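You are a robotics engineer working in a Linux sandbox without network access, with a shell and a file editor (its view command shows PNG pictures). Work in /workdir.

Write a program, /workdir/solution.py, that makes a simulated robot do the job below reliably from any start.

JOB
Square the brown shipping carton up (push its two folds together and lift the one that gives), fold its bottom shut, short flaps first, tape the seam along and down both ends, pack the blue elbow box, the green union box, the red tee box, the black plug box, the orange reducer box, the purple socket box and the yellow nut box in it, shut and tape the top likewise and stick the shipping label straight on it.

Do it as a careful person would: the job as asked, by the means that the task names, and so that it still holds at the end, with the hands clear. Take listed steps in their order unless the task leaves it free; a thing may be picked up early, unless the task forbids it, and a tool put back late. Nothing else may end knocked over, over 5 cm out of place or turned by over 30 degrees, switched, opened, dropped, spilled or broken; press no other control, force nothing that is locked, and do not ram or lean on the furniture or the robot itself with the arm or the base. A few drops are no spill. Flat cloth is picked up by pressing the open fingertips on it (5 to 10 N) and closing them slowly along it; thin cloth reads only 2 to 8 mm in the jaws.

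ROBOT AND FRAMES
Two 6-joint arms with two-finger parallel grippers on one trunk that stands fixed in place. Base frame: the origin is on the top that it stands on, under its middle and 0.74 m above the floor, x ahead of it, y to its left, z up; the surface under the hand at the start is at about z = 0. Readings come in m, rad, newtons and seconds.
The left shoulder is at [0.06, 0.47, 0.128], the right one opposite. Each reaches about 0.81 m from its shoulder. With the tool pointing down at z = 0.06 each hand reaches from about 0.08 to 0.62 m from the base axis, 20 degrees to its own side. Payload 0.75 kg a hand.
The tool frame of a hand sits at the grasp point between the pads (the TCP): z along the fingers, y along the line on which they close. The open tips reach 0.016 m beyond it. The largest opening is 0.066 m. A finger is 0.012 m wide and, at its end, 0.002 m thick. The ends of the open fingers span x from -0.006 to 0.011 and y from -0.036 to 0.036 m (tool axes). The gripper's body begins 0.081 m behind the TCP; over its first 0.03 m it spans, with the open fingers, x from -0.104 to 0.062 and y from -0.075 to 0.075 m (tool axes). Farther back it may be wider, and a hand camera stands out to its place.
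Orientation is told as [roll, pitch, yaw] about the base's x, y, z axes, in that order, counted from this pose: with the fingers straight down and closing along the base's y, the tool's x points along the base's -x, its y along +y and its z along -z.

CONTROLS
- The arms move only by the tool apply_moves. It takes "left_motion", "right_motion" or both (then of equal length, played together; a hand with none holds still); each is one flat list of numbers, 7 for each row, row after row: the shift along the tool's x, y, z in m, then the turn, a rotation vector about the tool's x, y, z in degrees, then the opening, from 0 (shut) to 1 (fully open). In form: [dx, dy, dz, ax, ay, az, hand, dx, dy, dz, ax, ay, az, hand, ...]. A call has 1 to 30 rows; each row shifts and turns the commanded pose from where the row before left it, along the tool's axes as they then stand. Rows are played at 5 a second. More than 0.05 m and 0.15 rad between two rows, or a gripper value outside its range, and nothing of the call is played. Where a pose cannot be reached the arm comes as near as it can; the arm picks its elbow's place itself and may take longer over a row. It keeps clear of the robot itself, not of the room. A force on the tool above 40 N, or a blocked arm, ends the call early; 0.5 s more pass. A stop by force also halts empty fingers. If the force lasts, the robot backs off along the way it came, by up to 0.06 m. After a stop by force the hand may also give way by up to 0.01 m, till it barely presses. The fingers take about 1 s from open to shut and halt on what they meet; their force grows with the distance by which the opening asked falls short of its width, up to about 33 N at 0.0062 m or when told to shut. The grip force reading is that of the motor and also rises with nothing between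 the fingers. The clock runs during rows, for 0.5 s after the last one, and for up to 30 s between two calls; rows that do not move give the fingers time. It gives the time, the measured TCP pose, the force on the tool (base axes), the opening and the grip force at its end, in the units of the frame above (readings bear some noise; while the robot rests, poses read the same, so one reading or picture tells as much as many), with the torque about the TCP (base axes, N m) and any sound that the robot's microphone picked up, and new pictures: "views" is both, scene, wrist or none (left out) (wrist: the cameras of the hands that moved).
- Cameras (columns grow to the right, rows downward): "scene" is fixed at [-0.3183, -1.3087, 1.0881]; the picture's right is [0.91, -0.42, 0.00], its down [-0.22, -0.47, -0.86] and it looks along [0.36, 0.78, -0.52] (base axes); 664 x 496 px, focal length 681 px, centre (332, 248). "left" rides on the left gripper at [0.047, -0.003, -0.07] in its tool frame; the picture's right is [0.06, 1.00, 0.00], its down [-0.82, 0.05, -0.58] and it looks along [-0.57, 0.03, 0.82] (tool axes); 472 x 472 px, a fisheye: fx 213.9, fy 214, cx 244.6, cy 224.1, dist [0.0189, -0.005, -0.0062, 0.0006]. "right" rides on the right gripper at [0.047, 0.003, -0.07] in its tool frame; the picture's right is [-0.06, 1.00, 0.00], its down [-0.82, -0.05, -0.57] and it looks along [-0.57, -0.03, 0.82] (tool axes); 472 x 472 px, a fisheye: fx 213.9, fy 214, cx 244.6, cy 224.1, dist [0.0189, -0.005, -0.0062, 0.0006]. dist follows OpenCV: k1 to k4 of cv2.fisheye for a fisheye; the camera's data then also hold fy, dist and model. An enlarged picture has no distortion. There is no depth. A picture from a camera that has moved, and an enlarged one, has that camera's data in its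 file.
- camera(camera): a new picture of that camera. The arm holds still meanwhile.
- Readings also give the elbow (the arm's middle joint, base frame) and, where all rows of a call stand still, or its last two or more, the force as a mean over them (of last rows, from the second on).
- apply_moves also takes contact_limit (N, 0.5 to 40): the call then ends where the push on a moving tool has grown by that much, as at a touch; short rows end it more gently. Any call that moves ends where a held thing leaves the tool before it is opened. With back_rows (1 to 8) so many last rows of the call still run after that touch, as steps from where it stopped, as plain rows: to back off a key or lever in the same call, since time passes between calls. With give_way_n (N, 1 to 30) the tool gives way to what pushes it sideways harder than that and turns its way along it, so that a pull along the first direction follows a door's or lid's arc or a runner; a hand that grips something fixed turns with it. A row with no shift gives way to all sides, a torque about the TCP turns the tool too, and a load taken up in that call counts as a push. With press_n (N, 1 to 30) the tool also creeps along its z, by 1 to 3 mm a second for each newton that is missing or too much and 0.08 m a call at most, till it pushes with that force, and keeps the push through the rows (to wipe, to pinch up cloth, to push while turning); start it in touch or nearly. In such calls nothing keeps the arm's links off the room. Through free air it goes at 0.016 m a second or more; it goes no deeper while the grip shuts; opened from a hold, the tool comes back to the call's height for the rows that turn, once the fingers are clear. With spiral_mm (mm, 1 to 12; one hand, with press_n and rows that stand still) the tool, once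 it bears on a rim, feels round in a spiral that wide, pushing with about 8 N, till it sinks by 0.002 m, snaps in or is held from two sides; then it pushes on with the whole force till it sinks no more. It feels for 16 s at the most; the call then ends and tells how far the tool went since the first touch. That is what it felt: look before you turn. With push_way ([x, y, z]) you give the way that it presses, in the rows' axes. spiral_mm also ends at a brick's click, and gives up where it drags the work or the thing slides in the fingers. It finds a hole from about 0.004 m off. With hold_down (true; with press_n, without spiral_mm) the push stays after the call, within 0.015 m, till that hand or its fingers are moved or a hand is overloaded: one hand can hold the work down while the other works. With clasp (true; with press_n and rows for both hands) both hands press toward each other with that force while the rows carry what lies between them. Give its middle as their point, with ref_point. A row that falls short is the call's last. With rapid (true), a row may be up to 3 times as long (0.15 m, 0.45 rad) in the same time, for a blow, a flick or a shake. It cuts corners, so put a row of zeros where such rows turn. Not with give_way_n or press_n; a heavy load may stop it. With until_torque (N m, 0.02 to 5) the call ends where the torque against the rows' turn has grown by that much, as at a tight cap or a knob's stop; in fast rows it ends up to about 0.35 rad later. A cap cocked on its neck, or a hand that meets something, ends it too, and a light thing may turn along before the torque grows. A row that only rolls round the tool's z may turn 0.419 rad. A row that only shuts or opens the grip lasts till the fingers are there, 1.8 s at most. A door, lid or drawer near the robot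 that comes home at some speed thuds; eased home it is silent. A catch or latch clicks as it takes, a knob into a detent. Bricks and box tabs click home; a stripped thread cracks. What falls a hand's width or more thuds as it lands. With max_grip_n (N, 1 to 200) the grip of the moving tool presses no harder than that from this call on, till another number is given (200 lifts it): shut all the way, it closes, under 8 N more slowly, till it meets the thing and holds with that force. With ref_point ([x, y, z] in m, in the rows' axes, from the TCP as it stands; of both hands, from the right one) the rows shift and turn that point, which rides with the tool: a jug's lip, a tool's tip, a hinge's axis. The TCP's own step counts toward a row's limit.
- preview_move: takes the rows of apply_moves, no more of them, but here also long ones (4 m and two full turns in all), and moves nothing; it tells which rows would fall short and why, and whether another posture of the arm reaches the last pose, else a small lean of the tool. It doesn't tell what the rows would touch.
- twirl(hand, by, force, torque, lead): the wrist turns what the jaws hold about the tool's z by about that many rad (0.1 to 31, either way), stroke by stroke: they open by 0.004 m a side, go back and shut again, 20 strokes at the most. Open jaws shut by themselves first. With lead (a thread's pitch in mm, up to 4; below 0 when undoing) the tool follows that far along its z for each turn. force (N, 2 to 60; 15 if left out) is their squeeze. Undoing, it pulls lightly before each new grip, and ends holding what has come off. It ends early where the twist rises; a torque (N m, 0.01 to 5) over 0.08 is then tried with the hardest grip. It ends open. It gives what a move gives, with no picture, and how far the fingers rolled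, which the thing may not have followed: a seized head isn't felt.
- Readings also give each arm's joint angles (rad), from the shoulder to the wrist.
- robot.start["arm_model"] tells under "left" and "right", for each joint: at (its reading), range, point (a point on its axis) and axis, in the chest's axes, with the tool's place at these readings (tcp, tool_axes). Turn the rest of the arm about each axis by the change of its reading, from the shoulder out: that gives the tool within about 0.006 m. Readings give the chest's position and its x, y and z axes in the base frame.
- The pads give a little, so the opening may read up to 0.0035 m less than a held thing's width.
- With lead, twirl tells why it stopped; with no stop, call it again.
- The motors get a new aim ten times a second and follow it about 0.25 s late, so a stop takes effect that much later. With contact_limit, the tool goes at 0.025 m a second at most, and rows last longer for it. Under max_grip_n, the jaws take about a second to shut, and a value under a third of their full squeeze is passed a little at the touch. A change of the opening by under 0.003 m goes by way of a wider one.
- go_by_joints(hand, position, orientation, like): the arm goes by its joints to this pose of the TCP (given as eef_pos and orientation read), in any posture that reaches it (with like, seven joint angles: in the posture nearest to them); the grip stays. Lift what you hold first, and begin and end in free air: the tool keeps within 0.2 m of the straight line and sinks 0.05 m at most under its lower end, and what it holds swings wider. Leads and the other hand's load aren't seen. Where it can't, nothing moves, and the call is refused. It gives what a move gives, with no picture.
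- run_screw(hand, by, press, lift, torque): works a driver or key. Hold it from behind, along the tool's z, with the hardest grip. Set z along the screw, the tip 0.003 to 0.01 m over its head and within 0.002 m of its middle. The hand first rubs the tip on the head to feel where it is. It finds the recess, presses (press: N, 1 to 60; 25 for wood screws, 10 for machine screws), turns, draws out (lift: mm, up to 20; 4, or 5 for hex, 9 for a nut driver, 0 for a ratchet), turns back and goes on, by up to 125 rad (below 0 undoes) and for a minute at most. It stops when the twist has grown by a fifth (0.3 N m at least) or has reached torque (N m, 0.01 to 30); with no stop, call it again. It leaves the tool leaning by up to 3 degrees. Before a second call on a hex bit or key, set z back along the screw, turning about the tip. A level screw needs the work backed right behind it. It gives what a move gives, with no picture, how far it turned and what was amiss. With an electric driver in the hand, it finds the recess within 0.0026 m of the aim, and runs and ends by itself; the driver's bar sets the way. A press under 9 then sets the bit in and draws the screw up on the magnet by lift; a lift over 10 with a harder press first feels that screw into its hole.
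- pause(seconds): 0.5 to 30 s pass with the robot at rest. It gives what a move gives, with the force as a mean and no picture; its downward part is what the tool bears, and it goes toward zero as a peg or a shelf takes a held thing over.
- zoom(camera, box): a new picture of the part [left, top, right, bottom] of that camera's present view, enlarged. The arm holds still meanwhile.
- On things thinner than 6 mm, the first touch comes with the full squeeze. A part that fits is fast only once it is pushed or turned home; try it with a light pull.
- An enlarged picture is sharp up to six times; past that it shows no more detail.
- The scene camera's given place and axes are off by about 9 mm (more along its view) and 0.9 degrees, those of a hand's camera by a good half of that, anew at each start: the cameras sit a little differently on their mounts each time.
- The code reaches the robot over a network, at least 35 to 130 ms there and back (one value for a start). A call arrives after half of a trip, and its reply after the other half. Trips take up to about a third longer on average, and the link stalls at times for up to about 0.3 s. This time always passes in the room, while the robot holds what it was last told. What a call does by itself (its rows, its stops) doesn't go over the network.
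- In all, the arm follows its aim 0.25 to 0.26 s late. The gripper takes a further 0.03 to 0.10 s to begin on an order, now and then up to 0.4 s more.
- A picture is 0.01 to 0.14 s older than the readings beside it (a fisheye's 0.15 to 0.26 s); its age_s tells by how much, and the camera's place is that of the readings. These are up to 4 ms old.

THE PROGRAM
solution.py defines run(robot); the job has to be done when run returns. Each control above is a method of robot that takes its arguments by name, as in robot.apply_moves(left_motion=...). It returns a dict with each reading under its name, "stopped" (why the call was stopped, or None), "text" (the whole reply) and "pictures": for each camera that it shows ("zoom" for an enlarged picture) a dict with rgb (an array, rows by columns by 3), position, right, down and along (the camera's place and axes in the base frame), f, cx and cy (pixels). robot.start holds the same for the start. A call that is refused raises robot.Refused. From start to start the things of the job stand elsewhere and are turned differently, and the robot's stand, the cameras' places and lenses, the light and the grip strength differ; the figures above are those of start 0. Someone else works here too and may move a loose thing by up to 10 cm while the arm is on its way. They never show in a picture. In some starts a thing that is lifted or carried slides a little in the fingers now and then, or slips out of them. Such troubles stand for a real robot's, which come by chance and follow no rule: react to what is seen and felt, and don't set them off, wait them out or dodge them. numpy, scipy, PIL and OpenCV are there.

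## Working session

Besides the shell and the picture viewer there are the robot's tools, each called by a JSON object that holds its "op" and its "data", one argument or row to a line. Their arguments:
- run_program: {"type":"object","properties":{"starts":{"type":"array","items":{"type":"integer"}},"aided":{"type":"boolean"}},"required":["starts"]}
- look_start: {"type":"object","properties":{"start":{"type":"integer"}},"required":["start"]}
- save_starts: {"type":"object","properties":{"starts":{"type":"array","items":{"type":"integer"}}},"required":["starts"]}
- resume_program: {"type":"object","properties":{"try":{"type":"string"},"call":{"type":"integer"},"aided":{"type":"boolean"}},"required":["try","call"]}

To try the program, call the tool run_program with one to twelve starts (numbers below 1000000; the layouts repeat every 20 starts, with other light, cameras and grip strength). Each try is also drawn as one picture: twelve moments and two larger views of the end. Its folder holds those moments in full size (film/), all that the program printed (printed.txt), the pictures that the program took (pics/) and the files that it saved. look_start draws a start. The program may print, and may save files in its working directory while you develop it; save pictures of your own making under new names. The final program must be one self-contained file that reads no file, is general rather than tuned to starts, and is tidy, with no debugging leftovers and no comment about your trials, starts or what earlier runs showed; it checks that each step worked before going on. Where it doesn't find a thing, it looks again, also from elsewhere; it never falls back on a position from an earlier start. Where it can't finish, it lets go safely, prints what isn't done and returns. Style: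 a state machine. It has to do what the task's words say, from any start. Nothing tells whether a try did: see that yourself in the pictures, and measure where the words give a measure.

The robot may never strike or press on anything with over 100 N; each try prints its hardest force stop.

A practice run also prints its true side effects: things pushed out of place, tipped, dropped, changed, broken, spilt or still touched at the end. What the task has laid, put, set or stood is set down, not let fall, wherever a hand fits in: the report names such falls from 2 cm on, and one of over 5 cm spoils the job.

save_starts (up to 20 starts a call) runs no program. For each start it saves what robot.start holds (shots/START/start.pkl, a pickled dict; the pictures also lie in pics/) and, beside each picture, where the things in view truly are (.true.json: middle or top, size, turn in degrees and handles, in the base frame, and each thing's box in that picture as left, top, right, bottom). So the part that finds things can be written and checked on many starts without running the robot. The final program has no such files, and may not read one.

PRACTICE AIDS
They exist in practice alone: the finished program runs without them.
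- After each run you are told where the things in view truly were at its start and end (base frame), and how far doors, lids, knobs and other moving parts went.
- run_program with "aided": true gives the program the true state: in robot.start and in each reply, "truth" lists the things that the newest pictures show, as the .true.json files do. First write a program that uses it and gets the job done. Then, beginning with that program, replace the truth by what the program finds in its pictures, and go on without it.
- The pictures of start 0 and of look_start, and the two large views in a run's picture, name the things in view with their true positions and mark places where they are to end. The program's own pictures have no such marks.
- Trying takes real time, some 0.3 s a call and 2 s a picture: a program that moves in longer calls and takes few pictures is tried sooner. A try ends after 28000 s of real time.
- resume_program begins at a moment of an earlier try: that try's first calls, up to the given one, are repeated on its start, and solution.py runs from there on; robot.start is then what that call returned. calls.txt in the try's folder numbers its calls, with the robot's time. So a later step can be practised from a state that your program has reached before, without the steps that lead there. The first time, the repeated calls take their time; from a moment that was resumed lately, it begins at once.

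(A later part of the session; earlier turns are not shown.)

```bash
cd /workdir && cat src/d_belief.py src/e_view.py
```

```text
# ---------------------------------------------------------------- estimate

OFFSET, FLEX, DRIFT, BASE, MOUNT = (slice(6 * i, 6 * i + 6) for i in range(5))
ARM_SPREAD = np.r_[np.array([1, 1, 1, 2.5, 2, 2]) * DEG, 0, 0.002, 0.003, 0.01, 0.01, 0.01,
                   np.array([0.08, 0.08, 0.1, 0.15, 0.15, 0.15]) * DEG,
                   [0.5 * DEG] * 3, [0.004] * 3, [0.4 * DEG] * 3, [0.0035] * 3]
CAMERA_AT = {h: np.array([0.047, -0.003 * SIDE[h], -0.0695]) for h in HANDS}
CAMERA_AXES = {h: frame([-0.574, 0.0344 * SIDE[h], 0.818], [-0.819, 0.049 * SIDE[h], -0.575]) for h in HANDS}


def twists(axes, points):
    """Columns (spin, shift at the origin) for turning about each axis through its point."""
    return np.vstack([np.transpose(axes), np.cross(points, axes).T])


def free_twists(R, p):
    """Columns for turning about, and then shifting along, the axes R at the point p."""
    return np.hstack([twists(R.T, np.tile(p, (3, 1))), np.vstack([np.zeros((3, 3)), R])])


class Belief:
    """One Gaussian over the things' states, the arms' reading errors and the cameras' mounts."""

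    def __init__(self):
        self.mean, self.cov, self.slot = np.zeros(0), np.zeros((0, 0)), {}
        self.holder = {}
        self.load = {h: 0.0 for h in HANDS}
        self.read = {h: np.zeros(6) for h in HANDS}
        self.absent = set()
        for name in THINGS:
            size = LOWER + 4 if name == "carton" else 6
            self.set(name, np.zeros(size), np.zeros(size))
        self.absent = set(THINGS)
        for h in HANDS:
            self.set(h, np.zeros(len(ARM_SPREAD)), ARM_SPREAD)
            self.set(h + " fingers", [FULL_OPENING], [0.0003])
            self.holder[h + " fingers"] = h
        self.set("scene", np.zeros(6), [0.8 * DEG] * 3 + [0.009] * 3)

    def __getitem__(self, name):
        return self.mean[self.slot[name]]

    def __contains__(self, name):
        return name in self.slot and name not in self.absent

    def things(self):
        return [name for name in self.slot if name in MODELS and name not in self.absent]

    def set(self, name, values, spread, first=0):
        """Start a state (or its entries from first on) afresh."""
        if name not in self.slot:
            self.slot[name] = slice(len(self.mean), len(self.mean) + len(values))
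            self.mean, self.cov = np.pad(self.mean, (0, len(values))), np.pad(self.cov, (0, len(values)))
        self.absent.discard(name)
        i = self.slot[name].start + first + np.arange(len(values))
        self.mean[i] = values
        self.cov[i, :] = self.cov[:, i] = 0
        self.cov[i, i] = np.square(spread)

    def loosen(self, name, spread, first=0):
        i = self.slot[name].start + first + np.arange(len(spread))
        self.cov[i, i] += np.square(spread)

    def stretch(self, name, direction):
        """Allow for one more unknown change, which moves the first entries of a state together."""
        i = self.slot[name].start + np.arange(len(direction))
        self.cov[np.ix_(i, i)] += np.outer(direction, direction)

    def tie(self, name, eye, twists):
        """A thing found on the bench in one picture is off by as much as that picture's camera."""
        p, i = self[name][:3], self.slot[name].start + np.arange(4)
        shift, sight = np.cross(twists[:3].T, p).T + twists[3:], p - eye
        G = np.vstack([shift - np.outer(sight / min(sight[2], -0.3 * norm(sight)), shift[2]), twists[2]]) * [[1], [1], [0], [1]]
        shared = G @ self.cov
        self.cov[i, :] += shared
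        self.cov[:, i] += shared.T
        self.cov[np.ix_(i, i)] += shared @ G.T

    def take_up(self, name, hand, spread):
        """From now on a thing's state is told in a hand's tool frame."""
        (p, R), (tool_p, tool_R) = self.pose(name), self.tool(hand)
        self.set(name, as_state((p - tool_p) @ tool_R, tool_R.T @ R), spread)
        self.holder[name], self.load[hand] = hand, MASS.get(name, 0.0)

    def let_go(self, name, spread):
        self.set(name, as_state(*self.pose(name)), spread)
        self.load[self.holder.pop(name)] = 0.0

    def held_by(self, hand):
        return next((name for name, holder in self.holder.items() if holder == hand and name in THINGS), None)

    def spread(self, name):
        return np.sqrt(np.diag(self.cov)[self.slot[name]])

    def note_posture(self, hand, q):
        """The part of an arm's error that no model explains fades as its joints travel."""
        keep = np.exp(-np.abs(q - self.read[hand]).sum() / 1.5)
        i = np.arange(len(self.mean))[self.slot[hand]][DRIFT]
        self.mean[i] *= keep
        self.cov[i, :] *= keep
        self.cov[:, i] *= keep
        self.cov[i, i] += (1 - keep ** 2) * ARM_SPREAD[DRIFT] ** 2
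        self.read[hand] = q

    def joint_error(self, hand, q):
        """True minus read joint angles."""
        e = self[hand]
        return e[OFFSET] + e[FLEX] * gravity_torques(hand, q, self.load[hand]) + e[DRIFT]

    def base(self, hand):
        """Turn and shift that take the arm's nominal place to its true one."""
        e = self[hand][BASE]
        R = rot(e[:3])
        return R, SHOULDER[hand] + e[3:] - R @ SHOULDER[hand]

    def true_joints(self, hand):
        return self.read[hand] + self.joint_error(hand, self.read[hand])

    def tool(self, hand):
        """The true pose of a TCP."""
        p, R = forward(hand, self.true_joints(hand))
        base_R, base_p = self.base(hand)
        return base_R @ p + base_p, base_R @ R

    def tool_twists(self, hand):
        """How the true tool moves with every entry of the estimate."""
        elbow, wrist, _, frames = links(hand, self.true_joints(hand))
        joints = twists([F[:, k] for F, k in zip(frames, JOINT_AXES)], [SHOULDER[hand]] * 2 + [elbow] + [wrist] * 3)
        J = np.zeros((6, len(self.mean)))
        own = J[:, self.slot[hand]]
        own[:, OFFSET] = own[:, DRIFT] = joints
        own[:, FLEX] = joints * gravity_torques(hand, self.read[hand], self.load[hand])
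        own[:, BASE] = free_twists(np.eye(3), SHOULDER[hand])
        return J

    def parts(self, name, state=None):
        """Axes and centres of a thing's solids in the base frame."""
        axes, centres = MODELS[name].place(self[name] if state is None else state)
        if name in self.holder:
            p, R = self.tool(self.holder[name])
            return R @ axes, p + centres @ R.T
        return axes, centres

    def pose(self, name):
        p, R = self[name][:3].copy(), attitude(self[name])
        if name in self.holder:
            tool_p, tool_R = self.tool(self.holder[name])
            return tool_p + tool_R @ p, tool_R @ R
        return p, R

    def solids(self, names):
        return [part for name in names for part in zip(MODELS[name].solids, *self.parts(name))]

    @contextlib.contextmanager
    def supposing(self):
        """Whatever is changed within is taken back afterwards."""
        before, kept = self.snapshot(), (dict(self.holder), dict(self.load), set(self.absent))
        try:
            yield
        finally:
            self.restore(before)
            self.holder, self.load, self.absent = kept

    def snapshot(self):
        return self.mean.copy(), self.cov.copy()

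    def restore(self, snapshot):
        self.mean, self.cov = snapshot[0].copy(), snapshot[1].copy()


# ---------------------------------------------------------------- pictures

# hue and its tolerance (degrees), least and greatest saturation, least and greatest brightness
COLOURS = {"card": (33, 8, 0.24, 0.8, 0.05, 1.3), "tape": (30, 10, 0.5, 1.1, 0.15, 1.6),
           "blue": (218, 16, 0.4, 1.1, 0.25, 1.6), "green": (138, 25, 0.32, 1.1, 0.15, 1.6),
           "red": (0, 9, 0.42, 1.1, 0.2, 1.6), "orange": (19.5, 7, 0.5, 1.1, 0.3, 1.6),
           "purple": (261, 18, 0.32, 1.1, 0.2, 1.6), "yellow": (47, 8, 0.5, 1.1, 0.3, 1.6),
           "black": (0, 999, -1, 0.4, -1, 0.42), "slate": (0, 999, -1, 0.55, -1, 0.5),
           "paper": (0, 999, -1, 0.2, 0.75, 9)}
NEAREST = 0.036  # a camera shows nothing sharply that is nearer


def likeness(rgb, colour, rim=False):
    """From 0 to 1: how well white-balanced pixels fit a named colour (paler, on a thin or glossy rim)."""
    hue, tolerance, dull, vivid, dark, bright = COLOURS[colour]
    if rim and colour in (*BOXES, "tape"):
        tolerance, dull, bright = tolerance + 5, dull * 0.45, bright + 0.12
    h, s, v = np.moveaxis(cv2.cvtColor(np.ascontiguousarray(rgb), cv2.COLOR_RGB2HSV), 2, 0)
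    fit = ramp(np.abs(wrap(h - hue, 360)), tolerance + 3, tolerance - 3)
    fit *= ramp(s, dull - 0.05, dull + 0.05) * ramp(s, vivid + 0.05, vivid - 0.05)
    return fit * ramp(v, dark - 0.04, dark + 0.04) * ramp(v, bright + 0.06, bright - 0.06)


def robot_likeness(rgb):
    """From 0 to 1: dark and without colour, as the arms and the rim of a fisheye are."""
    top = rgb.max(axis=-1)
    return ramp(top, 0.52, 0.42) * np.maximum(ramp((top - rgb.min(axis=-1)) / (top + 1e-3), 0.3, 0.2), top < 0.06)


class View:
    """A picture, with the white of the bench scaled to one, and the camera that took it."""

    def __init__(self, picture, camera, belief, balls, white=None):
        self.camera, self.belief = camera, belief
        rgb = picture["rgb"].astype(np.float32)
        self.white = self.find_white(rgb) if white is None else white
        self.rgb = cv2.GaussianBlur(rgb / self.white, (0, 0), 0.6)
        self.size = np.array(rgb.shape[1::-1])
        self.focal = np.array([picture["f"], picture.get("fy", picture["f"])])
        self.centre = np.array([picture["cx"], picture["cy"]]) - 0.5
        self.dist = picture["dist"] if picture.get("model") == "fisheye" else None
        self.told_p = np.array(picture["position"], float)
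        self.told_R = frame(picture["along"], np.array(picture["down"], float))
        self.balls = balls
        if camera != "scene":
            self.in_tool = forward(camera, belief.read[camera])[1].T @ self.told_R
        self.place()

    @staticmethod
    def find_white(rgb):
        pixels = rgb[::4, ::4].reshape(-1, 3)
        top = pixels.max(axis=1)
        plain = pixels[(top - pixels.min(axis=1) < 0.24 * top) & (top > 110) & (top < 252)]
        if len(plain) < 50:
            return np.full(3, 200, np.float32)
        level = plain.sum(axis=1)
        return np.median(plain[level >= np.percentile(level, 40)], axis=0)

    def place(self):
        """Put the camera where the estimate has it."""
        if self.camera == "scene":
            e = self.belief["scene"]
            self.p, self.R = self.told_p + e[3:], rot(e[:3]) @ self.told_R
        else:
            e = self.belief[self.camera][MOUNT]
            p, R = self.belief.tool(self.camera)
            self.p, self.R = p + R @ (CAMERA_AT[self.camera] + e[3:]), R @ rot(e[:3]) @ self.in_tool

    def twists(self):
        """How the camera moves with every entry of the estimate."""
        belief = self.belief
        if self.camera == "scene":
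            J = np.zeros((6, len(belief.mean)))
            J[:, belief.slot["scene"]] = free_twists(np.eye(3), self.p)
        else:
            J = belief.tool_twists(self.camera)
            J[:, belief.slot[self.camera]][:, MOUNT] = free_twists(belief.tool(self.camera)[1], self.p)
        return J

    def bend(self, angle):
        k, a = self.dist, angle * angle
        return angle * (1 + a * (k[0] + a * (k[1] + a * (k[2] + a * k[3]))))

    def pixels(self, points):
        local = (points - self.p) @ self.R
        if self.dist is None:
            return self.centre + self.focal * local[..., :2] / np.maximum(local[..., 2:], 1e-3)
        r = np.hypot(local[..., 0], local[..., 1]) + 1e-12
        angle = np.minimum(np.arctan2(r, local[..., 2]), 1.5)
        return self.centre + self.focal * local[..., :2] * (self.bend(angle) / r)[..., None]

    def rays(self, pixels):
        xy = (np.asarray(pixels, float) - self.centre) / self.focal
        if self.dist is None:
            return unit(np.concatenate([xy, np.ones(xy.shape[:-1] + (1,))], axis=-1)) @ self.R.T
        r = np.hypot(xy[..., 0], xy[..., 1])[..., None] + 1e-12
        angle = np.minimum(r, 1.4)
        for _ in range(3):
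            angle = np.minimum(angle + r - self.bend(angle), 1.5)
        return np.concatenate([xy / r * np.sin(angle), np.cos(angle)], axis=-1) @ self.R.T

    def shows(self, pixels):
        inside = ((pixels > 2) & (pixels < self.size - 3)).all(axis=-1)
        if self.dist is not None:
            inside &= np.linalg.norm((pixels - self.centre) / self.focal, axis=-1) < 1.07
        return inside

    def sample(self, pixels, image=None):
        """Values of the picture (or of a map made from it) at a two-dimensional array of pixels."""
        return cv2.remap(self.rgb if image is None else image, pixels.astype(np.float32), None,
                         cv2.INTER_LINEAR, borderMode=cv2.BORDER_CONSTANT)


def cast(origin, rays, solids):
    """Distance, index and normal of the first of the placed solids that each ray meets."""
    depth, index, normal = np.full(len(rays), np.inf), np.full(len(rays), -1), np.zeros((len(rays), 3))
    for i, (solid, R, p) in enumerate(solids):
        away = p - origin
        reach, dist = norm(solid.half), norm(away)
        near = np.flatnonzero(rays @ away > (np.sqrt(dist ** 2 - reach ** 2) if dist > reach else -dist))
        if len(near):
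            t, face = solid.hit(-away @ R, rays[near] @ R)
            nearer = t < depth[near]
            k = near[nearer]
            depth[k], index[k], normal[k] = t[nearer], i, solid.normals[face[nearer]] @ R.T
    return depth, index, normal


def behind_balls(origin, points, balls):
    """Which points are hidden from the origin by any of the balls (x, y, z, radius)."""
    if not len(balls):
        return np.zeros(len(points), bool)
    sight, away = points - origin, balls[:, :3] - origin
    dist = np.linalg.norm(sight, axis=1, keepdims=True)
    along = np.clip(sight / dist @ away.T, 0, dist)
    return ((away ** 2).sum(axis=1) - along ** 2 < balls[:, 3] ** 2).any(axis=1)


class Outline:
    """Points on the visible outlines of some things, and the picture's edges near them."""

    PEAKS = 4

    def __init__(self, view, names, only=None):
        belief, self.view = view.belief, view
        self.owners = [(name, i) for name in belief.things() for i in range(len(MODELS[name].solids))]
        solids = belief.solids(belief.things()) + FIXTURES
        found = [self.points_on(k, *solids[k]) for k, (name, i) in enumerate(self.owners)
                 if name in names and only in (None, i)]
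        solid, edge, local, point, outward = (np.concatenate(column) for column in zip(*found))
        sight = point - view.p
        dist = np.linalg.norm(sight, axis=1, keepdims=True)
        nudge = np.minimum(0.0015, 0.008 * dist) * outward
        _, inner, inner_normal = cast(view.p, unit(sight - nudge), solids)
        depth, outer, outer_normal = cast(view.p, unit(sight + 4 * nudge), solids)
        colours = np.array([part[0].colour for part in solids] + [""])
        alike = (colours[outer] == colours[solid]) & (outer >= 0)
        distinct = ((inner_normal * outer_normal).sum(axis=1) < 0.8) | (depth > dist[:, 0] + 0.025)
        keep = ((inner == solid) & (depth > dist[:, 0] - 0.004) & (~alike | distinct) & (dist[:, 0] > NEAREST)
                & view.shows(view.pixels(point)) & ~behind_balls(view.p, point, view.balls))
        self.solid, self.local, self.point, self.dist = solid[keep], local[keep], point[keep], dist[keep, 0]
        self.colour, self.alike, self.behind = colours[solid[keep]], alike[keep], colours[outer[keep]]
        self.name, self.part = (np.array(column)[self.solid] for column in zip(*self.owners))
        _, group, crowd = np.unique(self.solid * 1000 + edge[keep], return_inverse=True, return_counts=True)
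        self.share = np.minimum(1, 4 / crowd[group])
        self.pixel = view.pixels(self.point)
        stretch = np.stack([view.pixels(self.point + 1e-5 * axis) - self.pixel for axis in (X, Y, Z)], axis=2) / 1e-5
        tangent = unit(np.einsum("nij,nj->ni", stretch, np.cross(sight[keep], outward[keep])))
        self.normal = np.column_stack([tangent[:, 1], -tangent[:, 0]])
        self.gradient = np.einsum("ni,nij->nj", self.normal, stretch)
        sign = np.sign((self.gradient * outward[keep]).sum(axis=1, keepdims=True))
        self.normal, self.gradient = self.normal * sign, self.gradient * sign

    def points_on(self, index, solid, R, p):
        view = self.view
        eye = (view.p - p) @ R
        facing = solid.normals @ eye > solid.offsets
        edges = np.flatnonzero(solid.drawn & (facing[solid.faces[:, 0]] != facing[solid.faces[:, 1]]))
        a, b = solid.starts[edges], solid.ends[edges]
        span = np.linalg.norm(unit(a - eye) - unit(b - eye), axis=1) * view.focal[0]
        counts = np.clip(span / 7 + 0.6, 0, 20).astype(int) * (np.linalg.norm(b - a, axis=1) > 0.005)
        k = np.repeat(np.arange(len(edges)), counts)
        t = (np.arange(len(k)) - np.repeat(np.cumsum(counts) - counts, counts) + 0.8) / (counts[k] + 0.6)
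        local = a[k] + (b - a)[k] * t[:, None]
        outward = unit(np.cross((b - a)[k], local - eye))
        outward *= np.sign((outward * (local - solid.corners.mean(axis=0))).sum(axis=1, keepdims=True))
        return np.full(len(k), index), edges[k], local, p + local @ R.T, outward @ R.T

    def jacobian(self):
        """How far the points move across their edges with every entry of the estimate."""
        belief = self.view.belief
        moved = np.hstack([np.cross(self.point, self.gradient), self.gradient])
        J = -moved @ self.view.twists()
        for name in np.unique(self.name):
            own, state = self.name == name, belief[name]
            for j, step in enumerate(1e-5 * np.eye(len(state)), belief.slot[name].start):
                axes, centres = belief.parts(name, state + step)
                shifted = centres[self.part[own]] + np.einsum("nij,nj->ni", axes[self.part[own]], self.local[own])
                J[own, j] = ((shifted - self.point[own]) * self.gradient[own]).sum(axis=1) / 1e-5
            if name in belief.holder:
                J[own] += moved[own] @ belief.tool_twists(belief.holder[name])
        return J

    def search(self, window):
        """Offsets and strengths of the best few edges across each point, and whether it is hidden."""
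        offsets = np.arange(-window - 4, window + 4.1, 0.5)
        rgb = self.view.sample(self.pixel[:, None] + self.normal[:, None] * offsets[:, None])
        own = np.zeros(rgb.shape[:2])
        for colour in np.unique(self.colour):
            own[self.colour == colour] = likeness(rgb[self.colour == colour], colour, rim=True)
        dark = robot_likeness(rgb)
        dark[np.isin(self.colour, ("black", "slate")) | np.isin(self.behind, ("black", "slate"))] = 0
        step = np.linalg.norm(np.diff(np.log(rgb + 0.15), axis=1), axis=2)
        step = step[:, :-1] + step[:, 1:]
        middle, before, after = step[:, 7:-7], step[:, 6:-8], step[:, 8:-6]
        inside = np.maximum(own[:, 2:-14], own[:, 5:-11])
        outside = np.minimum(own[:, 14:-2], own[:, 16:])
        fitting = np.where(self.alike[:, None], 0.6 * np.maximum(own[:, 14:-2], own[:, 16:]), 1 - outside)
        strength = (ramp(middle, 0.025, 0.16) * inside * fitting * (1 - np.minimum(dark[:, 14:-2], dark[:, 16:]))
                    * (middle > before) * (middle >= after))
        strength *= 0.6 + 0.4 * ramp(middle, 0, 0.6)
        exact = offsets[8:-8] + 0.25 * (after - before) / np.maximum(2 * middle - before - after, 1e-6)
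        best = np.argsort(-strength, axis=1)[:, :self.PEAKS]
        centre = len(offsets) // 2
        hidden = dark[:, centre - 6:centre + 9].mean(axis=1) > 0.35
        return np.take_along_axis(exact, best, 1), np.take_along_axis(strength, best, 1), hidden


class Match:
    """Which outline points of a fit could be seen, and which of them met an edge in the picture."""

    def __init__(self, name=(), part=(), counted=(), matched=()):
        self.name, self.part = np.array(name, str), np.array(part, int)
        self.counted, self.matched = np.array(counted, bool), np.array(matched, bool)

    def tally(self, name, part=None):
        own = (self.name == name) & (self.part == (self.part if part is None else part))
        return int(self.counted[own].sum()), int(self.matched[own].sum())

    def confirms(self, name, part=None, least=10):
        seen, matched = self.tally(name, part)
        return matched >= least and matched >= 0.6 * seen

    def denies(self, name, part=None):
        seen, matched = self.tally(name, part)
        return seen >= 14 and matched < 0.45 * seen

    def flaws(self, name):
        """The parts of a thing that are plainly in view and do not fit."""
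        return [part for part in np.unique(self.part[self.name == name])
                if self.denies(name, part) and self.tally(name, part)[0] >= 16]


def fit_edges(views, names, rounds=4):
    """Refine the estimate with pictures (one per camera at the most) by the outlines of some things."""
    belief = views[0].belief
    start = belief.mean.copy()
    for freedom in np.geomspace(1, 0.05, rounds):
        for view in views:
            view.place()
        outlines = [o for o in (Outline(view, names) for view in views) if len(o.point)]
        if not outlines:
            belief.mean = start
            return Match()
        name, part, share, alike = (np.concatenate([getattr(o, k) for o in outlines])
                                    for k in ("name", "part", "share", "alike"))
        grain = np.concatenate([np.hypot(0.45, 0.0008 * o.view.focal[0] / o.dist) for o in outlines])
        J = np.vstack([o.jacobian() for o in outlines])
        used = np.flatnonzero(J.any(axis=0))
        J, prior = J[:, used], belief.cov[np.ix_(used, used)]
        doubt = np.minimum(freedom * np.sqrt(((J @ prior) * J).sum(axis=1)), 22)
        window = int(np.clip(2.5 * doubt.max(), 6, 50))
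        offsets, strength, hidden = (np.concatenate(column) for column in zip(*(o.search(window) for o in outlines)))
        so_far, shift = J @ (belief.mean - start)[used], np.zeros(len(J))
        for cooling in (1, 1, 0.7, 0.5, 0.35, 0.25):
            width = np.hypot(1.3 * grain, cooling * doubt)[:, None]
            vote = strength * np.exp(-0.5 * ((offsets - shift[:, None]) / width) ** 2)
            total = vote.sum(axis=1) + 1e-9
            target = (vote * offsets).sum(axis=1) / total
            weight = total / (total + 0.12) * share / (grain ** 2 + (0.4 * cooling * doubt) ** 2)
            information = (J.T * weight) @ J
            spread = np.eye(len(used)) + information @ prior
            pull = np.linalg.solve(spread, J.T @ (weight * (target + so_far)))
            shift = J @ (prior @ pull) - so_far
        belief.mean = start + belief.cov[:, used] @ pull
    cov = belief.cov - belief.cov[:, used] @ np.linalg.solve(spread, information) @ belief.cov[used]
    belief.cov = (cov + cov.T) / 2
    for view in views:
        view.place()
    matched = ((strength > 0.15) & (np.abs(offsets - shift[:, None]) < 1 + 1.5 * grain[:, None])).any(axis=1)
    match = Match(name, part, matched | (~hidden & ~alike), matched)
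    match.outlines = outlines
    return match


class ColourMap:
    """Where a picture speaks for (+1) or against (-1) a thing, and where it cannot tell (0)."""

    CELL = 4

    def __init__(self, view, name):
        self.view, self.name, belief = view, name, view.belief
        self.grid = np.stack(np.meshgrid(*(np.arange(1.5, n, self.CELL) for n in view.size)), axis=-1)
        self.rays = view.rays(self.grid.reshape(-1, 2))
        others = belief.solids([n for n in belief.things() if n != name]) + FIXTURES
        self.depth = cast(view.p, self.rays, others)[0]
        self.depth[behind_balls(view.p, view.p + 2 * self.rays, view.balls) | ~view.shows(self.grid).ravel()] = 0
        self.to_bench = np.where(self.rays[:, 2] < -0.02, -view.p[2] / np.minimum(self.rays[:, 2], -0.02), 9)
        self.free = (self.depth > self.to_bench - 0.03).reshape(self.grid.shape[:2])
        self.maps = {}

    def enlarge(self, cells):
        return cv2.resize(cells.astype(np.float32), None, fx=self.CELL, fy=self.CELL)[:self.view.size[1], :self.view.size[0]]

    def __getitem__(self, colour):
        if colour not in self.maps:
            rgb = self.view.rgb
            like = likeness(rgb, colour)
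            if colour in ("black", "slate"):
                like *= self.enlarge(cv2.erode(self.free.astype(np.uint8), np.ones((3, 3), np.uint8)))
            if self.name in BOXES:
                like = self.filled(like)
            known = np.maximum(like, 1 - robot_likeness(rgb)) * self.enlarge(self.depth.reshape(self.free.shape) > 0)
            self.maps[colour] = cv2.GaussianBlur((2 * like - 1) * known, (0, 0), 1.0)
        return self.maps[colour]

    @staticmethod
    def filled(like):
        """A box's colour, spread over the white labels that it surrounds."""
        mask = cv2.morphologyEx((like > 0.4).astype(np.uint8), cv2.MORPH_CLOSE, np.ones((7, 7), np.uint8))
        for contour in cv2.findContours(mask, cv2.RETR_EXTERNAL, cv2.CHAIN_APPROX_SIMPLE)[0]:
            cv2.fillConvexPoly(mask, cv2.convexHull(contour), 1)
        return mask.astype(np.float32)

    def patches(self, colour, height):
        """Place at a height, and area, of the free patches of a colour on the bench."""
        mask = (self.view.sample(self.grid, self[colour]) > 0.2) & self.free
        count, _, stats, centres = cv2.connectedComponentsWithStats(mask.astype(np.uint8))
        rays = self.view.rays(centres[1:] * self.CELL + 1.5)
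        reach = (height - self.view.p[2]) / np.minimum(rays[:, 2], -1e-3)
        areas = stats[1:, cv2.CC_STAT_AREA] * (self.CELL * reach / self.view.focal[0]) ** 2
        return [(p, area) for p, area in zip(self.view.p + reach[:, None] * rays, areas)
                if -0.05 < p[0] < 0.68 and abs(p[1]) < 0.62]

    def scores(self, state, shifts, turns):
        """Mean support for the thing at a state moved by each turn and shift, and the area that this rests on."""
        view = self.view
        solids = list(zip(MODELS[self.name].solids, *view.belief.parts(self.name, state)))
        depth, index, _ = cast(view.p, self.rays, solids)
        colours = np.array([part[0].colour for part in solids] + [""])[index]
        seen = np.flatnonzero((depth < self.depth) & ~np.isin(colours, ("", "paper")))
        total = np.zeros((len(turns), len(shifts)))
        if not len(seen):
            return total, 0.0
        area = ((self.CELL * depth[seen] / view.focal[0]) ** 2).sum()
        seen = seen[np.linspace(0, len(seen) - 1, min(len(seen), 220)).astype(int)]
        local = view.p + depth[seen, None] * self.rays[seen] - state[:3]
        for colour in np.unique(colours[seen]):
            points = (local[colours[seen] == colour] @ turn(2, turns).transpose(0, 2, 1))[:, None] + shifts[:, None]
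            pixels = view.pixels(points.reshape(total.size, -1, 3) + state[:3])
            total += view.sample(pixels, self[colour]).sum(axis=1).reshape(total.shape)
        return total / len(seen), area


def best_by_colour(maps, guesses, reach, swing):
    """The state near any of the guesses that the colours support best, and that support (up to one)."""
    def improve(state, reach, swing, count):
        steps = np.linspace(-reach, reach, count)
        shifts = np.array([(x, y, 0) for x in steps for y in steps])
        turns = np.linspace(-swing, swing, 5 if swing else 1)
        scores, areas = zip(*(m.scores(state, shifts, turns) for m in maps))
        total = sum(score * area for score, area in zip(scores, areas))
        i, j = np.unravel_index(total.argmax(), total.shape)
        state = state.copy()
        state[:3] += shifts[j]
        state[3] += turns[i]
        return total[i, j], sum(areas), state

    tried = [improve(np.array(guess, float), reach, swing, int(np.clip(reach / 0.007, 3, 6)) * 2 + 1) for guess in guesses]
    total, area, state = max(tried, key=lambda result: result[0])
    for _ in range(2):
        reach, swing = reach / 3, swing / 2.5
        total, area, state = improve(state, reach, swing, 7)
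    return state, total / (area + 1e-9), area
```

```bash
cd /workdir && cat src/g_eyes.py src/z_dev.py dev/head.py
```

```text
# ---------------------------------------------------------------- finding and following the things

UNMOVED = np.array([0.0003, 0.0003, 0, 0.2 * DEG, 0, 0])
JUST_FOUND = np.array([0.007, 0.007, 0.0004, 7 * DEG, 0.002, 0.002])
IN_PADS = np.array([0.005, 0.0007, 0.005, 0.6 * DEG, 0.6 * DEG, 4 * DEG])
FOLDED_FLAT, FLAT_LEVEL = 2 * DEG, 0.0066
BOX_STANCES = ((BOX_SIZE[2] / 2, 0, 0), (BOX_SIZE[1] / 2, 90 * DEG, 0), (BOX_SIZE[0] / 2, 0, 89.5 * DEG))


def lying_carton(middle, yaw, skew):
    """The state of the carton on its front wall, with the flaps straight."""
    level = CARD + WIDTH / 2 * np.sin(skew)
    return np.r_[middle[:2], level, yaw, 90 * DEG, 0, skew, np.zeros(8)]


def shows_label(view, state):
    """Whether a box in this state would have a white label on a face that the camera sees."""
    R, steps = attitude(state), np.linspace(-0.7, 0.7, 6)
    eye = (view.p - state[:3]) @ R
    for axis in np.flatnonzero(np.abs(unit(eye)) > 0.3):
        face = np.insert(list(itertools.product(steps, steps)), axis, np.sign(eye[axis]), axis=1)
        brightness = view.sample(view.pixels(state[:3] + face * BOX_SIZE / 2 @ R.T)[None]).min(axis=2)
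        if (brightness > 0.55).mean() > 0.3:
            return True
    return False


class Eyes:
    """Takes pictures and keeps the estimate in step with them."""

    def __init__(self, robot, arms):
        self.robot, self.arms, self.belief = robot, arms, arms.belief
        self.white, self.whole = {}, {}
        self.tumbled, self.unsure, self.doubts = set(), set(), []
        self.stowed, self.floors, self.sealed = [], (0,), False

    def view(self, camera, picture):
        if camera != "scene" and picture.get("model") == "fisheye":
            self.arms.settle(camera, picture)
        balls = np.vstack([self.arms.balls(h)[:ARM_BALLS - 1 if h == camera else LOAD.start] for h in HANDS])
        view = View(picture, camera, self.belief, balls, self.white.get(camera))
        self.white[camera] = view.white
        self.whole.setdefault(camera, view)
        return view

    def look(self, camera):
        return self.view(camera, self.robot.camera(camera=camera)["pictures"][camera])

    def close_up(self, point, radius, camera="scene"):
        """An enlarged picture of a ball of space."""
        whole = self.whole[camera]
        whole.place()
        half = np.minimum(whole.focal[0] * radius / norm(point - whole.p), whole.size[1] / 2) * whole.size / whole.size[1]
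        centre = np.clip(whole.pixels(np.asarray(point, float)), half, whole.size - half)
        box = np.round(np.r_[centre - half, centre + half]).astype(int).tolist()
        return self.view(camera, self.robot.zoom(camera=camera, box=box)["pictures"]["zoom"])

    def study(self, views, fingers=False, guesses=()):
        """Refine the whole estimate. What is not where it should be is searched for in the same pictures."""
        belief = self.belief
        names = [n for n in belief.things() if n in THINGS or fingers and n.split()[0] in [v.camera for v in views]]
        for name in names:
            if name in THINGS and name != "leaflet":
                belief.loosen(name, UNMOVED)
        before = belief.snapshot()
        match = fit_edges(views, names)
        lost = [n for n in names if match.denies(n) or n == "carton" and (guesses or match.flaws(n))
                or n == "gun" and {0, 1} & set(match.flaws(n))]
        lost = [n for n in lost if n not in self.stowed and (n not in belief.holder or n in ("gun", *BOXES))]
        if lost:
            belief.restore(before)
            for name in lost:
                if not (self.seek_carton(views, guesses) if name == "carton" else self.seek(name, views)):
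                    names.remove(name)
                    self.unsure.add(name)
            match = fit_edges(views, names) if names else Match()
        self.unsure -= {name for name in names if match.confirms(name)}
        if match.confirms("carton"):
            self.doubts = []
        return match

    def trial(self, name, state, spread, views, alone=False):
        """How well a thing's outline can be fitted from one starting state; the estimate stays as it is."""
        belief = self.belief
        with belief.supposing():
            if alone:
                belief.cov[:] = 0
            belief.set(name, state, spread)
            seen, matched = fit_edges(views, [name], rounds=3).tally(name)
            fitted = belief[name].copy()
        for view in views:
            view.place()
        return Trial(matched - 0.8 * (seen - matched), matched >= max(10, 0.6 * seen), fitted)

    def over_carton(self, point):
        p, R = self.belief.pose("carton")
        return (np.abs((point - p) @ R)[:2] < (LENGTH / 2, WIDTH / 2)).all()

    def guesses(self, name, colours):
        """States in which a thing would explain a patch of its colour."""
        if name in BOXES:
            stances = BOX_STANCES if name in self.tumbled else BOX_STANCES[:1]
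            return [[(*p[:2], floor + z, yaw, roll, pitch) for z, roll, pitch in stances for yaw in np.arange(4) * np.pi / 4]
                    for floor in self.floors for p, area in colours.patches(name, floor + 0.022)
                    if 0.0005 < area < 0.007 and p[1] > -0.2 and (floor == 0 or self.over_carton(p))]
        if name == "carton":
            return [[lying_carton(p, yaw * DEG, FOLDED_FLAT) for yaw in (-120, -90, -60)]
                    for p, area in colours.patches("card", FLAT_LEVEL) if area > 0.008]
        if name == "feeder":
            return [[(*p[:2], FEEDER_SIZE[2] / 2, yaw * DEG, 0, 0) for yaw in (-130, -90, -50)]
                    for p, area in colours.patches("slate", 0.04) if 0.002 < area < 0.03]
        if name == "gun":
            turns = itertools.product(range(0, 360, 40), (0, 180)) if name in self.tumbled else [(-35, 0), (0, 0), (35, 0)]
            states = [np.array([0, 0, GUN_WIDTH / 2, yaw * DEG, roll * DEG, 0]) for yaw, roll in turns]
            return [[state + np.r_[(p - attitude(state) @ ROLL) * FLAT, 0, 0, 0] for state in states]
                    for p, area in colours.patches("tape", 0.035) if 0.002 < area < 0.016]
        if name == "leaflet":
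            return [[(x, y, 0, 0, 0, 30 * DEG) for x in (0.46, 0.54)] for y in (-0.03, 0.04, 0.11)]
        return []

    def seek(self, name, views):
        """Search each picture for a thing that rests on the bench. Tells whether it was found."""
        belief = self.belief
        if name in belief.holder:
            return self.seek_held(name, views)
        if name not in THINGS:
            return False
        reach = {"carton": 0.09, "feeder": 0.05, "leaflet": 0.045}.get(name, 0.02)
        swing = (8 if name == "leaflet" else 22) * DEG
        spread = np.r_[JUST_FOUND, 0.002, np.full(8, 0.004)] if name == "carton" else JUST_FOUND
        anywhere = name not in belief or name in self.unsure or name in self.tumbled
        trials = []
        for view in views:
            colours = ColourMap(view, name)
            groups = [group for group in self.guesses(name, colours) if anywhere or norm(group[0][:2] - belief[name][:2]) < 0.18]
            found = [best_by_colour([colours], group, reach, swing) for group in groups[:8]]
            for state, support, _ in sorted(found, key=lambda f: -f[1] * f[2])[:3 if name == "black" else 2]:
                if support > (0.1 if name == "leaflet" else 0.35):
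                    for turned in (0, 45, 90, 135) if name in BOXES else (0,):
                        trial = self.trial(name, state + turned * DEG * np.eye(len(state))[3], spread, [view], alone=True)
                        if trial.good and (name != "black" or shows_label(view, trial.state)):
                            trials.append((trial, view))
        if trials:
            best, view = max(trials, key=lambda pair: pair[0].score)
            belief.set(name, best.state, spread)
            belief.tie(name, view.p, view.twists())
        return bool(trials)

    def seek_held(self, name, views):
        """A held thing can pivot about the line between the pads, and slide across it."""
        p, R = self.belief[name][:3].copy(), attitude(self.belief[name])
        starts = [as_state(pivot @ p, pivot @ R) for pivot in turn(1, np.arange(-56, 33, 8) * DEG)]
        best = max((self.trial(name, state, IN_PADS, views) for state in starts), key=lambda t: t.score)
        if best.good:
            self.belief.set(name, best.state, IN_PADS)
        return best.good

    def seek_carton(self, views, guesses):
        """Search round the carton's expected state and some others, then for the flaps that do not fit."""
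        belief = self.belief
        spread = np.maximum(belief.spread("carton"), np.r_[0.008, 0.008, 0, 4 * DEG, np.zeros(11)])
        starts = [belief["carton"].copy(), *guesses, *self.doubts]
        trials = [self.trial("carton", state, spread, views) for state in starts]
        if not max(trials, key=lambda t: t.score).good:
            maps = [ColourMap(view, "carton") for view in views]
            moved = [best_by_colour(maps, [state], 0.09, 25 * DEG)[0] for state in starts]
            trials += [self.trial("carton", state, spread, views) for state in moved]
        best = max(trials, key=lambda t: t.score)
        before = belief.snapshot()
        belief.set("carton", best.state, spread)
        if belief["carton"][SKEW] > 45 * DEG and abs(belief["carton"][4]) < 20 * DEG and not self.sealed:
            for flap in (FRONT, BACK, RIGHT, LEFT):
                self.seek_flap(views, flap)
            best = self.trial("carton", belief["carton"].copy(), belief.spread("carton"), views)
        if not best.good:
            belief.restore(before)
        return best.good

    def seek_flap(self, views, flap):
        """Try an upper flap at every angle, and take the best if it is clearly better than the expected one."""
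        state = self.belief["carton"]

        def support(angle):
            state[UPPER + flap], total = angle, 0.0
            for view in views:
                outline = Outline(view, ["carton"], only=4 + flap)
                if len(outline.point):
                    offsets, strength, hidden = outline.search(8)
                    near = np.abs(offsets) < 1 + 0.003 * view.focal[0] / outline.dist[:, None]
                    met = ((strength > 0.15) & near).any(axis=1)
                    total += met.sum() - 0.7 * (~met & ~hidden & ~outline.alike).sum()
            return total

        expected = state[UPPER + flap]
        angles = np.r_[expected, np.arange(-70, 96, 5) * DEG]
        scores = np.array([support(angle) for angle in angles])
        state[UPPER + flap] = expected
        if scores.max() > max(scores[0], 0) + 8:
            self.belief.set("carton", [angles[scores.argmax()]], [4 * DEG], first=UPPER + flap)


Trial = collections.namedtuple("Trial", "score good state")




# ================================================================ development hooks (not in the final program)
import json, os, pickle, re, time, traceback, copyreg
from scipy.optimize import least_squares
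np.set_printoptions(precision=3, suppress=True, linewidth=250)
PRE = 'brown shipping carton'


class Spy:
    def __init__(s, robot):
        s.r = robot; s.start = robot.start; s.Refused = robot.Refused; s.truth = {}; s.base = 0; s.t = robot.start.get('time_s', 0); s.n = 0; s.note(robot.start); s.pics = 0
    def note(s, r):
        for t in r.get('truth') or []: s.truth[t['name']] = dict(t, n=s.n)
        s.t = r.get('time_s', s.t)
    def __getattr__(s, k):
        f = getattr(s.r, k)
        def g(**a):
            s.n += 1
            try: r = f(**a)
            except s.Refused as e: say('REFUSED', k, str(e)[:200]); raise
            if k == 'apply_moves' and D.job and not getattr(s.r, 'mock', 0):
                with open('ft.txt', 'a') as ft:
                    for h in HANDS:
                        if h + '_motion' in a: print(s.n, int(h == 'right'), D.job.belief.load[h], *read_joints(r, h), *D.job.arms.way[h].round(2), *r[h + '_contact_force'], *r[h + '_ft_torque'], file=ft)
            s.note(r); s.pics += k in ('camera', 'zoom')
            extra = [l for l in (r.get('text') or '').split('\n') if l and not l.startswith(('left', 'right', 'chest', 'time', 'stops so far', 'hardest press'))] if k not in ('camera', 'zoom') else []
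            if r.get('stopped') or extra: say('   ', k, 'STOP' if r.get('stopped') else '', r.get('stopped') or '', ' / '.join(extra)[:260])
            return r
        return g


class D:
    spy = job = log = None; cfg = {}; looks = 0; start = 0


def say(*a):
    if D.log is None: return
    print('#%d t%.0f' % (D.spy.n, D.spy.t), *a, file=D.log, flush=True)


def mm(v): return (np.asarray(v) * 1000).round().astype(int)


def true_name(n):
    if n in BOXES: return next((k for k in D.spy.truth if k.startswith(n) and k.endswith('box')), None)
    return {'gun': 'red tape gun', 'feeder': 'label feeder', 'label': 'shipping label'}.get(n)


def carton_truth(since):
    T = {n: t for n, t in D.spy.truth.items() if n.startswith(PRE) and t['n'] >= since}; a = None; fl = []
    for n, t in sorted(T.items()):
        if n.endswith('wall'): a = 180 - t['now'] if 'back' in n else t['now']
        if n.endswith('flap') and abs(t['now']) > 1.5: fl.append('%s%s%d' % (n[22], n.split()[4][0].upper(), round(t['now'])))
    c = T.get(PRE); w = {n.split()[3]: np.array(t['centre']) for n, t in T.items() if n.endswith('wall')}
    if c: w['front'] = np.array(c['centre'])
    mid = (w['front'] + w['back']) / 2 if 'front' in w and 'back' in w else (w['left'] + w['right']) / 2 if 'left' in w and 'right' in w else None
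    return 'TRUE %s yaw%s tilt%s a%s %s' % (None if mid is None else mm(mid), c and c['yaw'], c and c['tilt'], a and round(a), ' '.join(fl))


def carton_text(b):
    c = b['carton']; return 'carton %s %s sk%.0f up%s' % (mm(c[:3]), (c[3:6] / DEG).round().astype(int), c[6] / DEG, (c[7:11] / DEG).round().astype(int))


def draw(view, match, path):
    im = np.clip(view.rgb * 205, 0, 255).astype('u1'); k = 0
    for o in getattr(match, 'outlines', []):
        n = len(o.point)
        if o.view is view:
            for u, a, c in zip(view.pixels(o.point), match.matched[k:k + n], match.counted[k:k + n]):
                cv2.circle(im, tuple((u * 16).astype(int)), 17, (0, 255, 0) if a else (255, 0, 0) if c else (255, 0, 255), -1, cv2.LINE_AA, 4)
        k += n
    cv2.putText(im, os.path.basename(path)[:-4], (4, 16), 0, 0.55, (255, 255, 0), 2)
    cv2.imwrite(path, im[..., ::-1], [cv2.IMWRITE_JPEG_QUALITY, 88])


def wrap_method(cls, name, after=None, before=None):
    f = getattr(cls, name)
    def g(self, *a, **k):
        ctx = before(self, *a, **k) if before else None
        r = f(self, *a, **k)
        if after: after(self, r, ctx, *a, **k)
        return r
    setattr(cls, name, g)


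def before_study(e, views, *a, **k):
    D.looks += 1
    if D.cfg.get('save', 1):
        os.makedirs('looks', exist_ok=True)
        pickle.dump((e.belief.__dict__, [(v.camera, v.packed, v.balls, v.white) for v in views], a, k, (e.tumbled, e.unsure, e.doubts, e.stowed, e.floors), D.spy.truth), open('looks/%03d.pkl' % D.spy.n, 'wb'))
    return time.process_time()


def after_study(e, m, t0, views, *a, **k):
    b = e.belief; since = D.spy.n - len(views) + 1; out = []
    for n in b.things():
        s, g = m.tally(n)
        if s >= 8 or g >= 8:
            t = D.spy.truth.get(true_name(n)); err = ''
            if t and t['n'] >= since and n != 'feeder':
                d = b.pose(n)[0] - t['centre']
                if norm(d) > 0.012 or n in b.holder: err = str(mm(d)).replace(' ', ',').replace(',,', ',').replace(',,', ',')
            if err or g < 0.7 * s or n == 'carton': out.append('%s %d/%d%s' % (n[:3] if n in THINGS else n[0] + 'f', g, s, err))
    say('look', ''.join(v.camera[0] for v in views), '%.1fs' % (time.process_time() - t0), ' '.join(out), 'UNSURE %s' % sorted(e.unsure) if e.unsure else '')
    if m.tally('carton')[0] > 40 and D.job.state not in ('survey', 'pack') and len(views) > 1: say('     ', carton_text(b), '|', carton_truth(since))
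    if D.cfg.get('save', 1):
        for v in views: draw(v, m, 'looks/%03d_%s.jpg' % (D.spy.n, v.camera[0]))


def after_view(e, v, ctx, camera, picture):
    v.packed = dict(picture, rgb=cv2.imencode('.png', picture['rgb'], [cv2.IMWRITE_PNG_COMPRESSION, 1])[1])


def roller_text():
    t = D.spy.truth.get('red tape gun'); b = D.job.belief
    if D.job.state != 'tape' or not t or t['n'] < D.spy.n or 'gun' not in b.holder: return ''
    Gexp = b.pose('gun')[1]; h = np.array(t['handles'][0]) - t['centre']
    def res(w):
        G = rot(w) @ Gexp
        return [*((G @ [-0.093, -0.017, 0] - h) / 0.0005), (np.degrees(np.arccos(G[2, 2])) - t['tilt']) / 0.3, (np.abs(G[2]) @ t['size'] - (t['foot_top_z'][1] - t['foot_top_z'][0])) / 0.0005, *(w / 0.3), w @ Gexp[:, 0] / 0.02]
    G = rot(least_squares(res, np.zeros(3)).x) @ Gexp; P = t['centre'] + G @ ROLLER
    w = {n.split()[3]: np.array(x['centre']) for n, x in D.spy.truth.items() if n.endswith('wall') and x['n'] >= D.spy.n}; c = D.spy.truth.get(PRE)
    if c and c['n'] >= D.spy.n: w['front'] = np.array(c['centre'])
    mid = (w['front'] + w['back']) / 2 if 'front' in w and 'back' in w else (w['left'] + w['right']) / 2 if 'left' in w and 'right' in w else b['carton'][:3]
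    R = turn(2, b['carton'][3]); return 'roller%s rot%s' % (mm((P - mid) @ R - 0.0527 * Z), (rotvec(R.T @ G @ GUN_UPRIGHT.T) / DEG).round().astype(int))


def after_follow(a, r, ctx, *args, **k):
    hs = [h for h in HANDS if h in k]
    say('  ', getattr(D, 'stage', ''), roller_text(), ' '.join('%s%s w%.0f' % (h[0], mm(a.held_back(h)), a.width(h) * 1000) for h in hs), carton_truth(D.spy.n) if D.cfg.get('truth') else '')


def script_run(self, *names, _run=Script.run, **k):
    for n in names:
        D.stage = n; _run(self, n, **k); D.stage = ''
        if n in D.cfg.get('snap', ()): snap(n)


def snap(tag, camera='scene', at=None, radius=0.22):
    e = D.job.eyes; v = e.close_up(D.job.belief.pose('carton')[0] + 0.03 * Z if at is None else at, radius, camera); os.makedirs('looks', exist_ok=True)
    draw(v, None, 'looks/%03d_%s.jpg' % (D.spy.n, tag.replace(' ', '_'))); say('      snap', tag, carton_truth(D.spy.n))


def job_step(self, _step=Job.step):
    say('=====', self.state, 'cpu %.0f pics %d real %.0f' % (time.process_time(), D.spy.pics, time.time() - D.t0))
    if self.state in D.cfg.get('stop', ()): self.state = 'done'; return
    _step(self)
    checkpoint(self)


def checkpoint(job):
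    own = lambda o: {k: v for k, v in o.__dict__.items() if k not in ('robot', 'belief', 'arms', 'eyes', 'whole', 'keep_out')}
    whole = {c: (v.packed, v.white) for c, v in job.eyes.whole.items()}
    pickle.dump((D.spy.n, D.spy.t, own(job), own(job.arms), own(job.eyes), job.belief.__dict__, whole), open('ck_%03d_%s.pkl' % (D.spy.n, job.state), 'wb'))


def unpack(p): return dict(p, rgb=cv2.imdecode(p['rgb'], 1))


def run(robot):
    m = re.search(r'start(\d+)', os.getcwd()); D.start = int(m.group(1)) if m else getattr(robot, 'number', 0); D.t0 = time.time()
    D.cfg = json.load(open('/workdir/tmp/cfg.json')); D.log = open('log.txt', 'w'); D.spy = spy = Spy(robot)
    if not hasattr(D, 'wrapped'):
        D.wrapped = 1
        if type(robot).__name__ != 'Mock': wrap_method(Eyes, 'study', after_study, before_study); wrap_method(Eyes, 'view', after_view)
        wrap_method(Eyes, 'seek', lambda e, r, c, n, v: r and say('   found', n, mm(e.belief[n][:3]), (e.belief[n][3:6] / DEG).round()))
        wrap_method(Arms, 'follow', after_follow)
        wrap_method(Taping, 'tape_cover', lambda j, r, *a: say('   cover', np.round(r, 2)))
        wrap_method(Handwork, 'go', before=lambda j, ch: say('  go', ' '.join('%s %.2f %s q%s' % (h[0], c.score, str([np.round(x, 2).tolist() if isinstance(x, (float, np.ndarray)) else x for x in c.option[2]]) if len(c.option) > 2 else '', c.start.round(1)) for h, c in ch.items())))
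        wrap_method(Job, 'after', before=lambda j, t: say('TROUBLE', ' < '.join('%s:%d' % (f.name, f.lineno) for f in traceback.extract_tb(__import__('sys').exc_info()[2])[::-1] if f.name not in ('g', 'step')), '::', __import__('sys').exc_info()[1]))
        wrap_method(Surveying, 'find_side_wall', lambda j, *a: say('   wall', j.arms.walls))
        wrap_method(Turning, 'best_place', lambda j, r, c, jobs, up, **k: say('   place', jobs, r, [round(j.ease(x, r, up), 2) for x in jobs]))
        Script.run = script_run; Job.step = job_step
        exec(open('/workdir/dev/extra.py').read(), globals())
    resumed = robot.start.get('time_s', 1) > 0
    if resumed:
        spy.n, spy.t, j, a, e, b, whole = pickle.load(open('/workdir/tmp/resume_%d.pkl' % D.start, 'rb')); spy.start = a['reply']
    D.job = job = Job(spy)
    if resumed:
        job.__dict__.update(j); job.arms.__dict__.update(a); job.eyes.__dict__.update(e); job.belief.__dict__.update(b); job.failures.clear(); job.rounds = collections.Counter(); job.eyes.__dict__.setdefault('sealed', False); job.eyes.stowed = job.packed
        for c, (p, w) in whole.items():
            v = job.eyes.whole[c] = View(unpack(p), c, job.belief, np.zeros((0, 4)), w); v.packed = p
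            if c != 'scene': v.in_tool = CAMERA_AXES[c]
        job.state = D.cfg.get('state', job.state)
    try: job.run()
    except Exception as x: say('CRASH', repr(x)[:200], ' < '.join('%s:%s:%d' % (os.path.basename(f.filename)[:3], f.name, f.lineno) for f in traceback.extract_tb(x.__traceback__)[::-1])); print('CRASH', repr(x)[:200])
    say('END cpu %.0f pics %d real %.0f' % (time.process_time(), spy.pics, time.time() - D.t0), dict(job.failures))
import sys,os,glob,json,pickle
os.environ['OPENBLAS_NUM_THREADS']='1'
for _f in sorted(glob.glob('/workdir/src/[a-z]_*.py')): exec(compile(open(_f).read(),_f,'exec'))
def replay(run,n):
    """belief, views, truth of a saved look"""
    bd,vs,a,k,(tum,uns,dou,sto,flo),truth=pickle.load(open(f'/workdir/runs/{run}/looks/{n:03d}.pkl','rb'))
    b=Belief(); b.__dict__.update(bd); views=[View(unpack(p),c,b,balls,w) for c,p,balls,w in vs]
    e=Eyes.__new__(Eyes); e.belief=b; e.tumbled,e.unsure,e.doubts,e.stowed,e.floors=tum,uns,dou,sto,flo; return e,views,truth,k
def looks(run): return sorted(int(os.path.basename(f)[:3]) for f in glob.glob(f'/workdir/runs/{run}/looks/*.pkl'))
def sheet(ims,cols,path='/workdir/tmp/m1.png'):
    h=max(i.shape[0] for i in ims); w=max(i.shape[1] for i in ims); out=np.zeros((h*((len(ims)+cols-1)//cols),w*cols,3),'u1')
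    for k,i in enumerate(ims): out[k//cols*h:k//cols*h+i.shape[0],k%cols*w:k%cols*w+i.shape[1]]=i
    cv2.imwrite(path,out[...,::-1])
def crop(v,P,r=0.07,n=160,text=''):
    u=v.pixels(np.array(P,float)); s=v.focal[0]*r/norm(P-v.p); g=np.stack(np.meshgrid(np.linspace(-s,s,n),np.linspace(-s,s,n)),-1)+u
    im=np.ascontiguousarray(np.clip(v.sample(g)*205,0,255).astype('u1')); cv2.putText(im,text,(2,12),0,0.45,(255,255,0),1); return im
```

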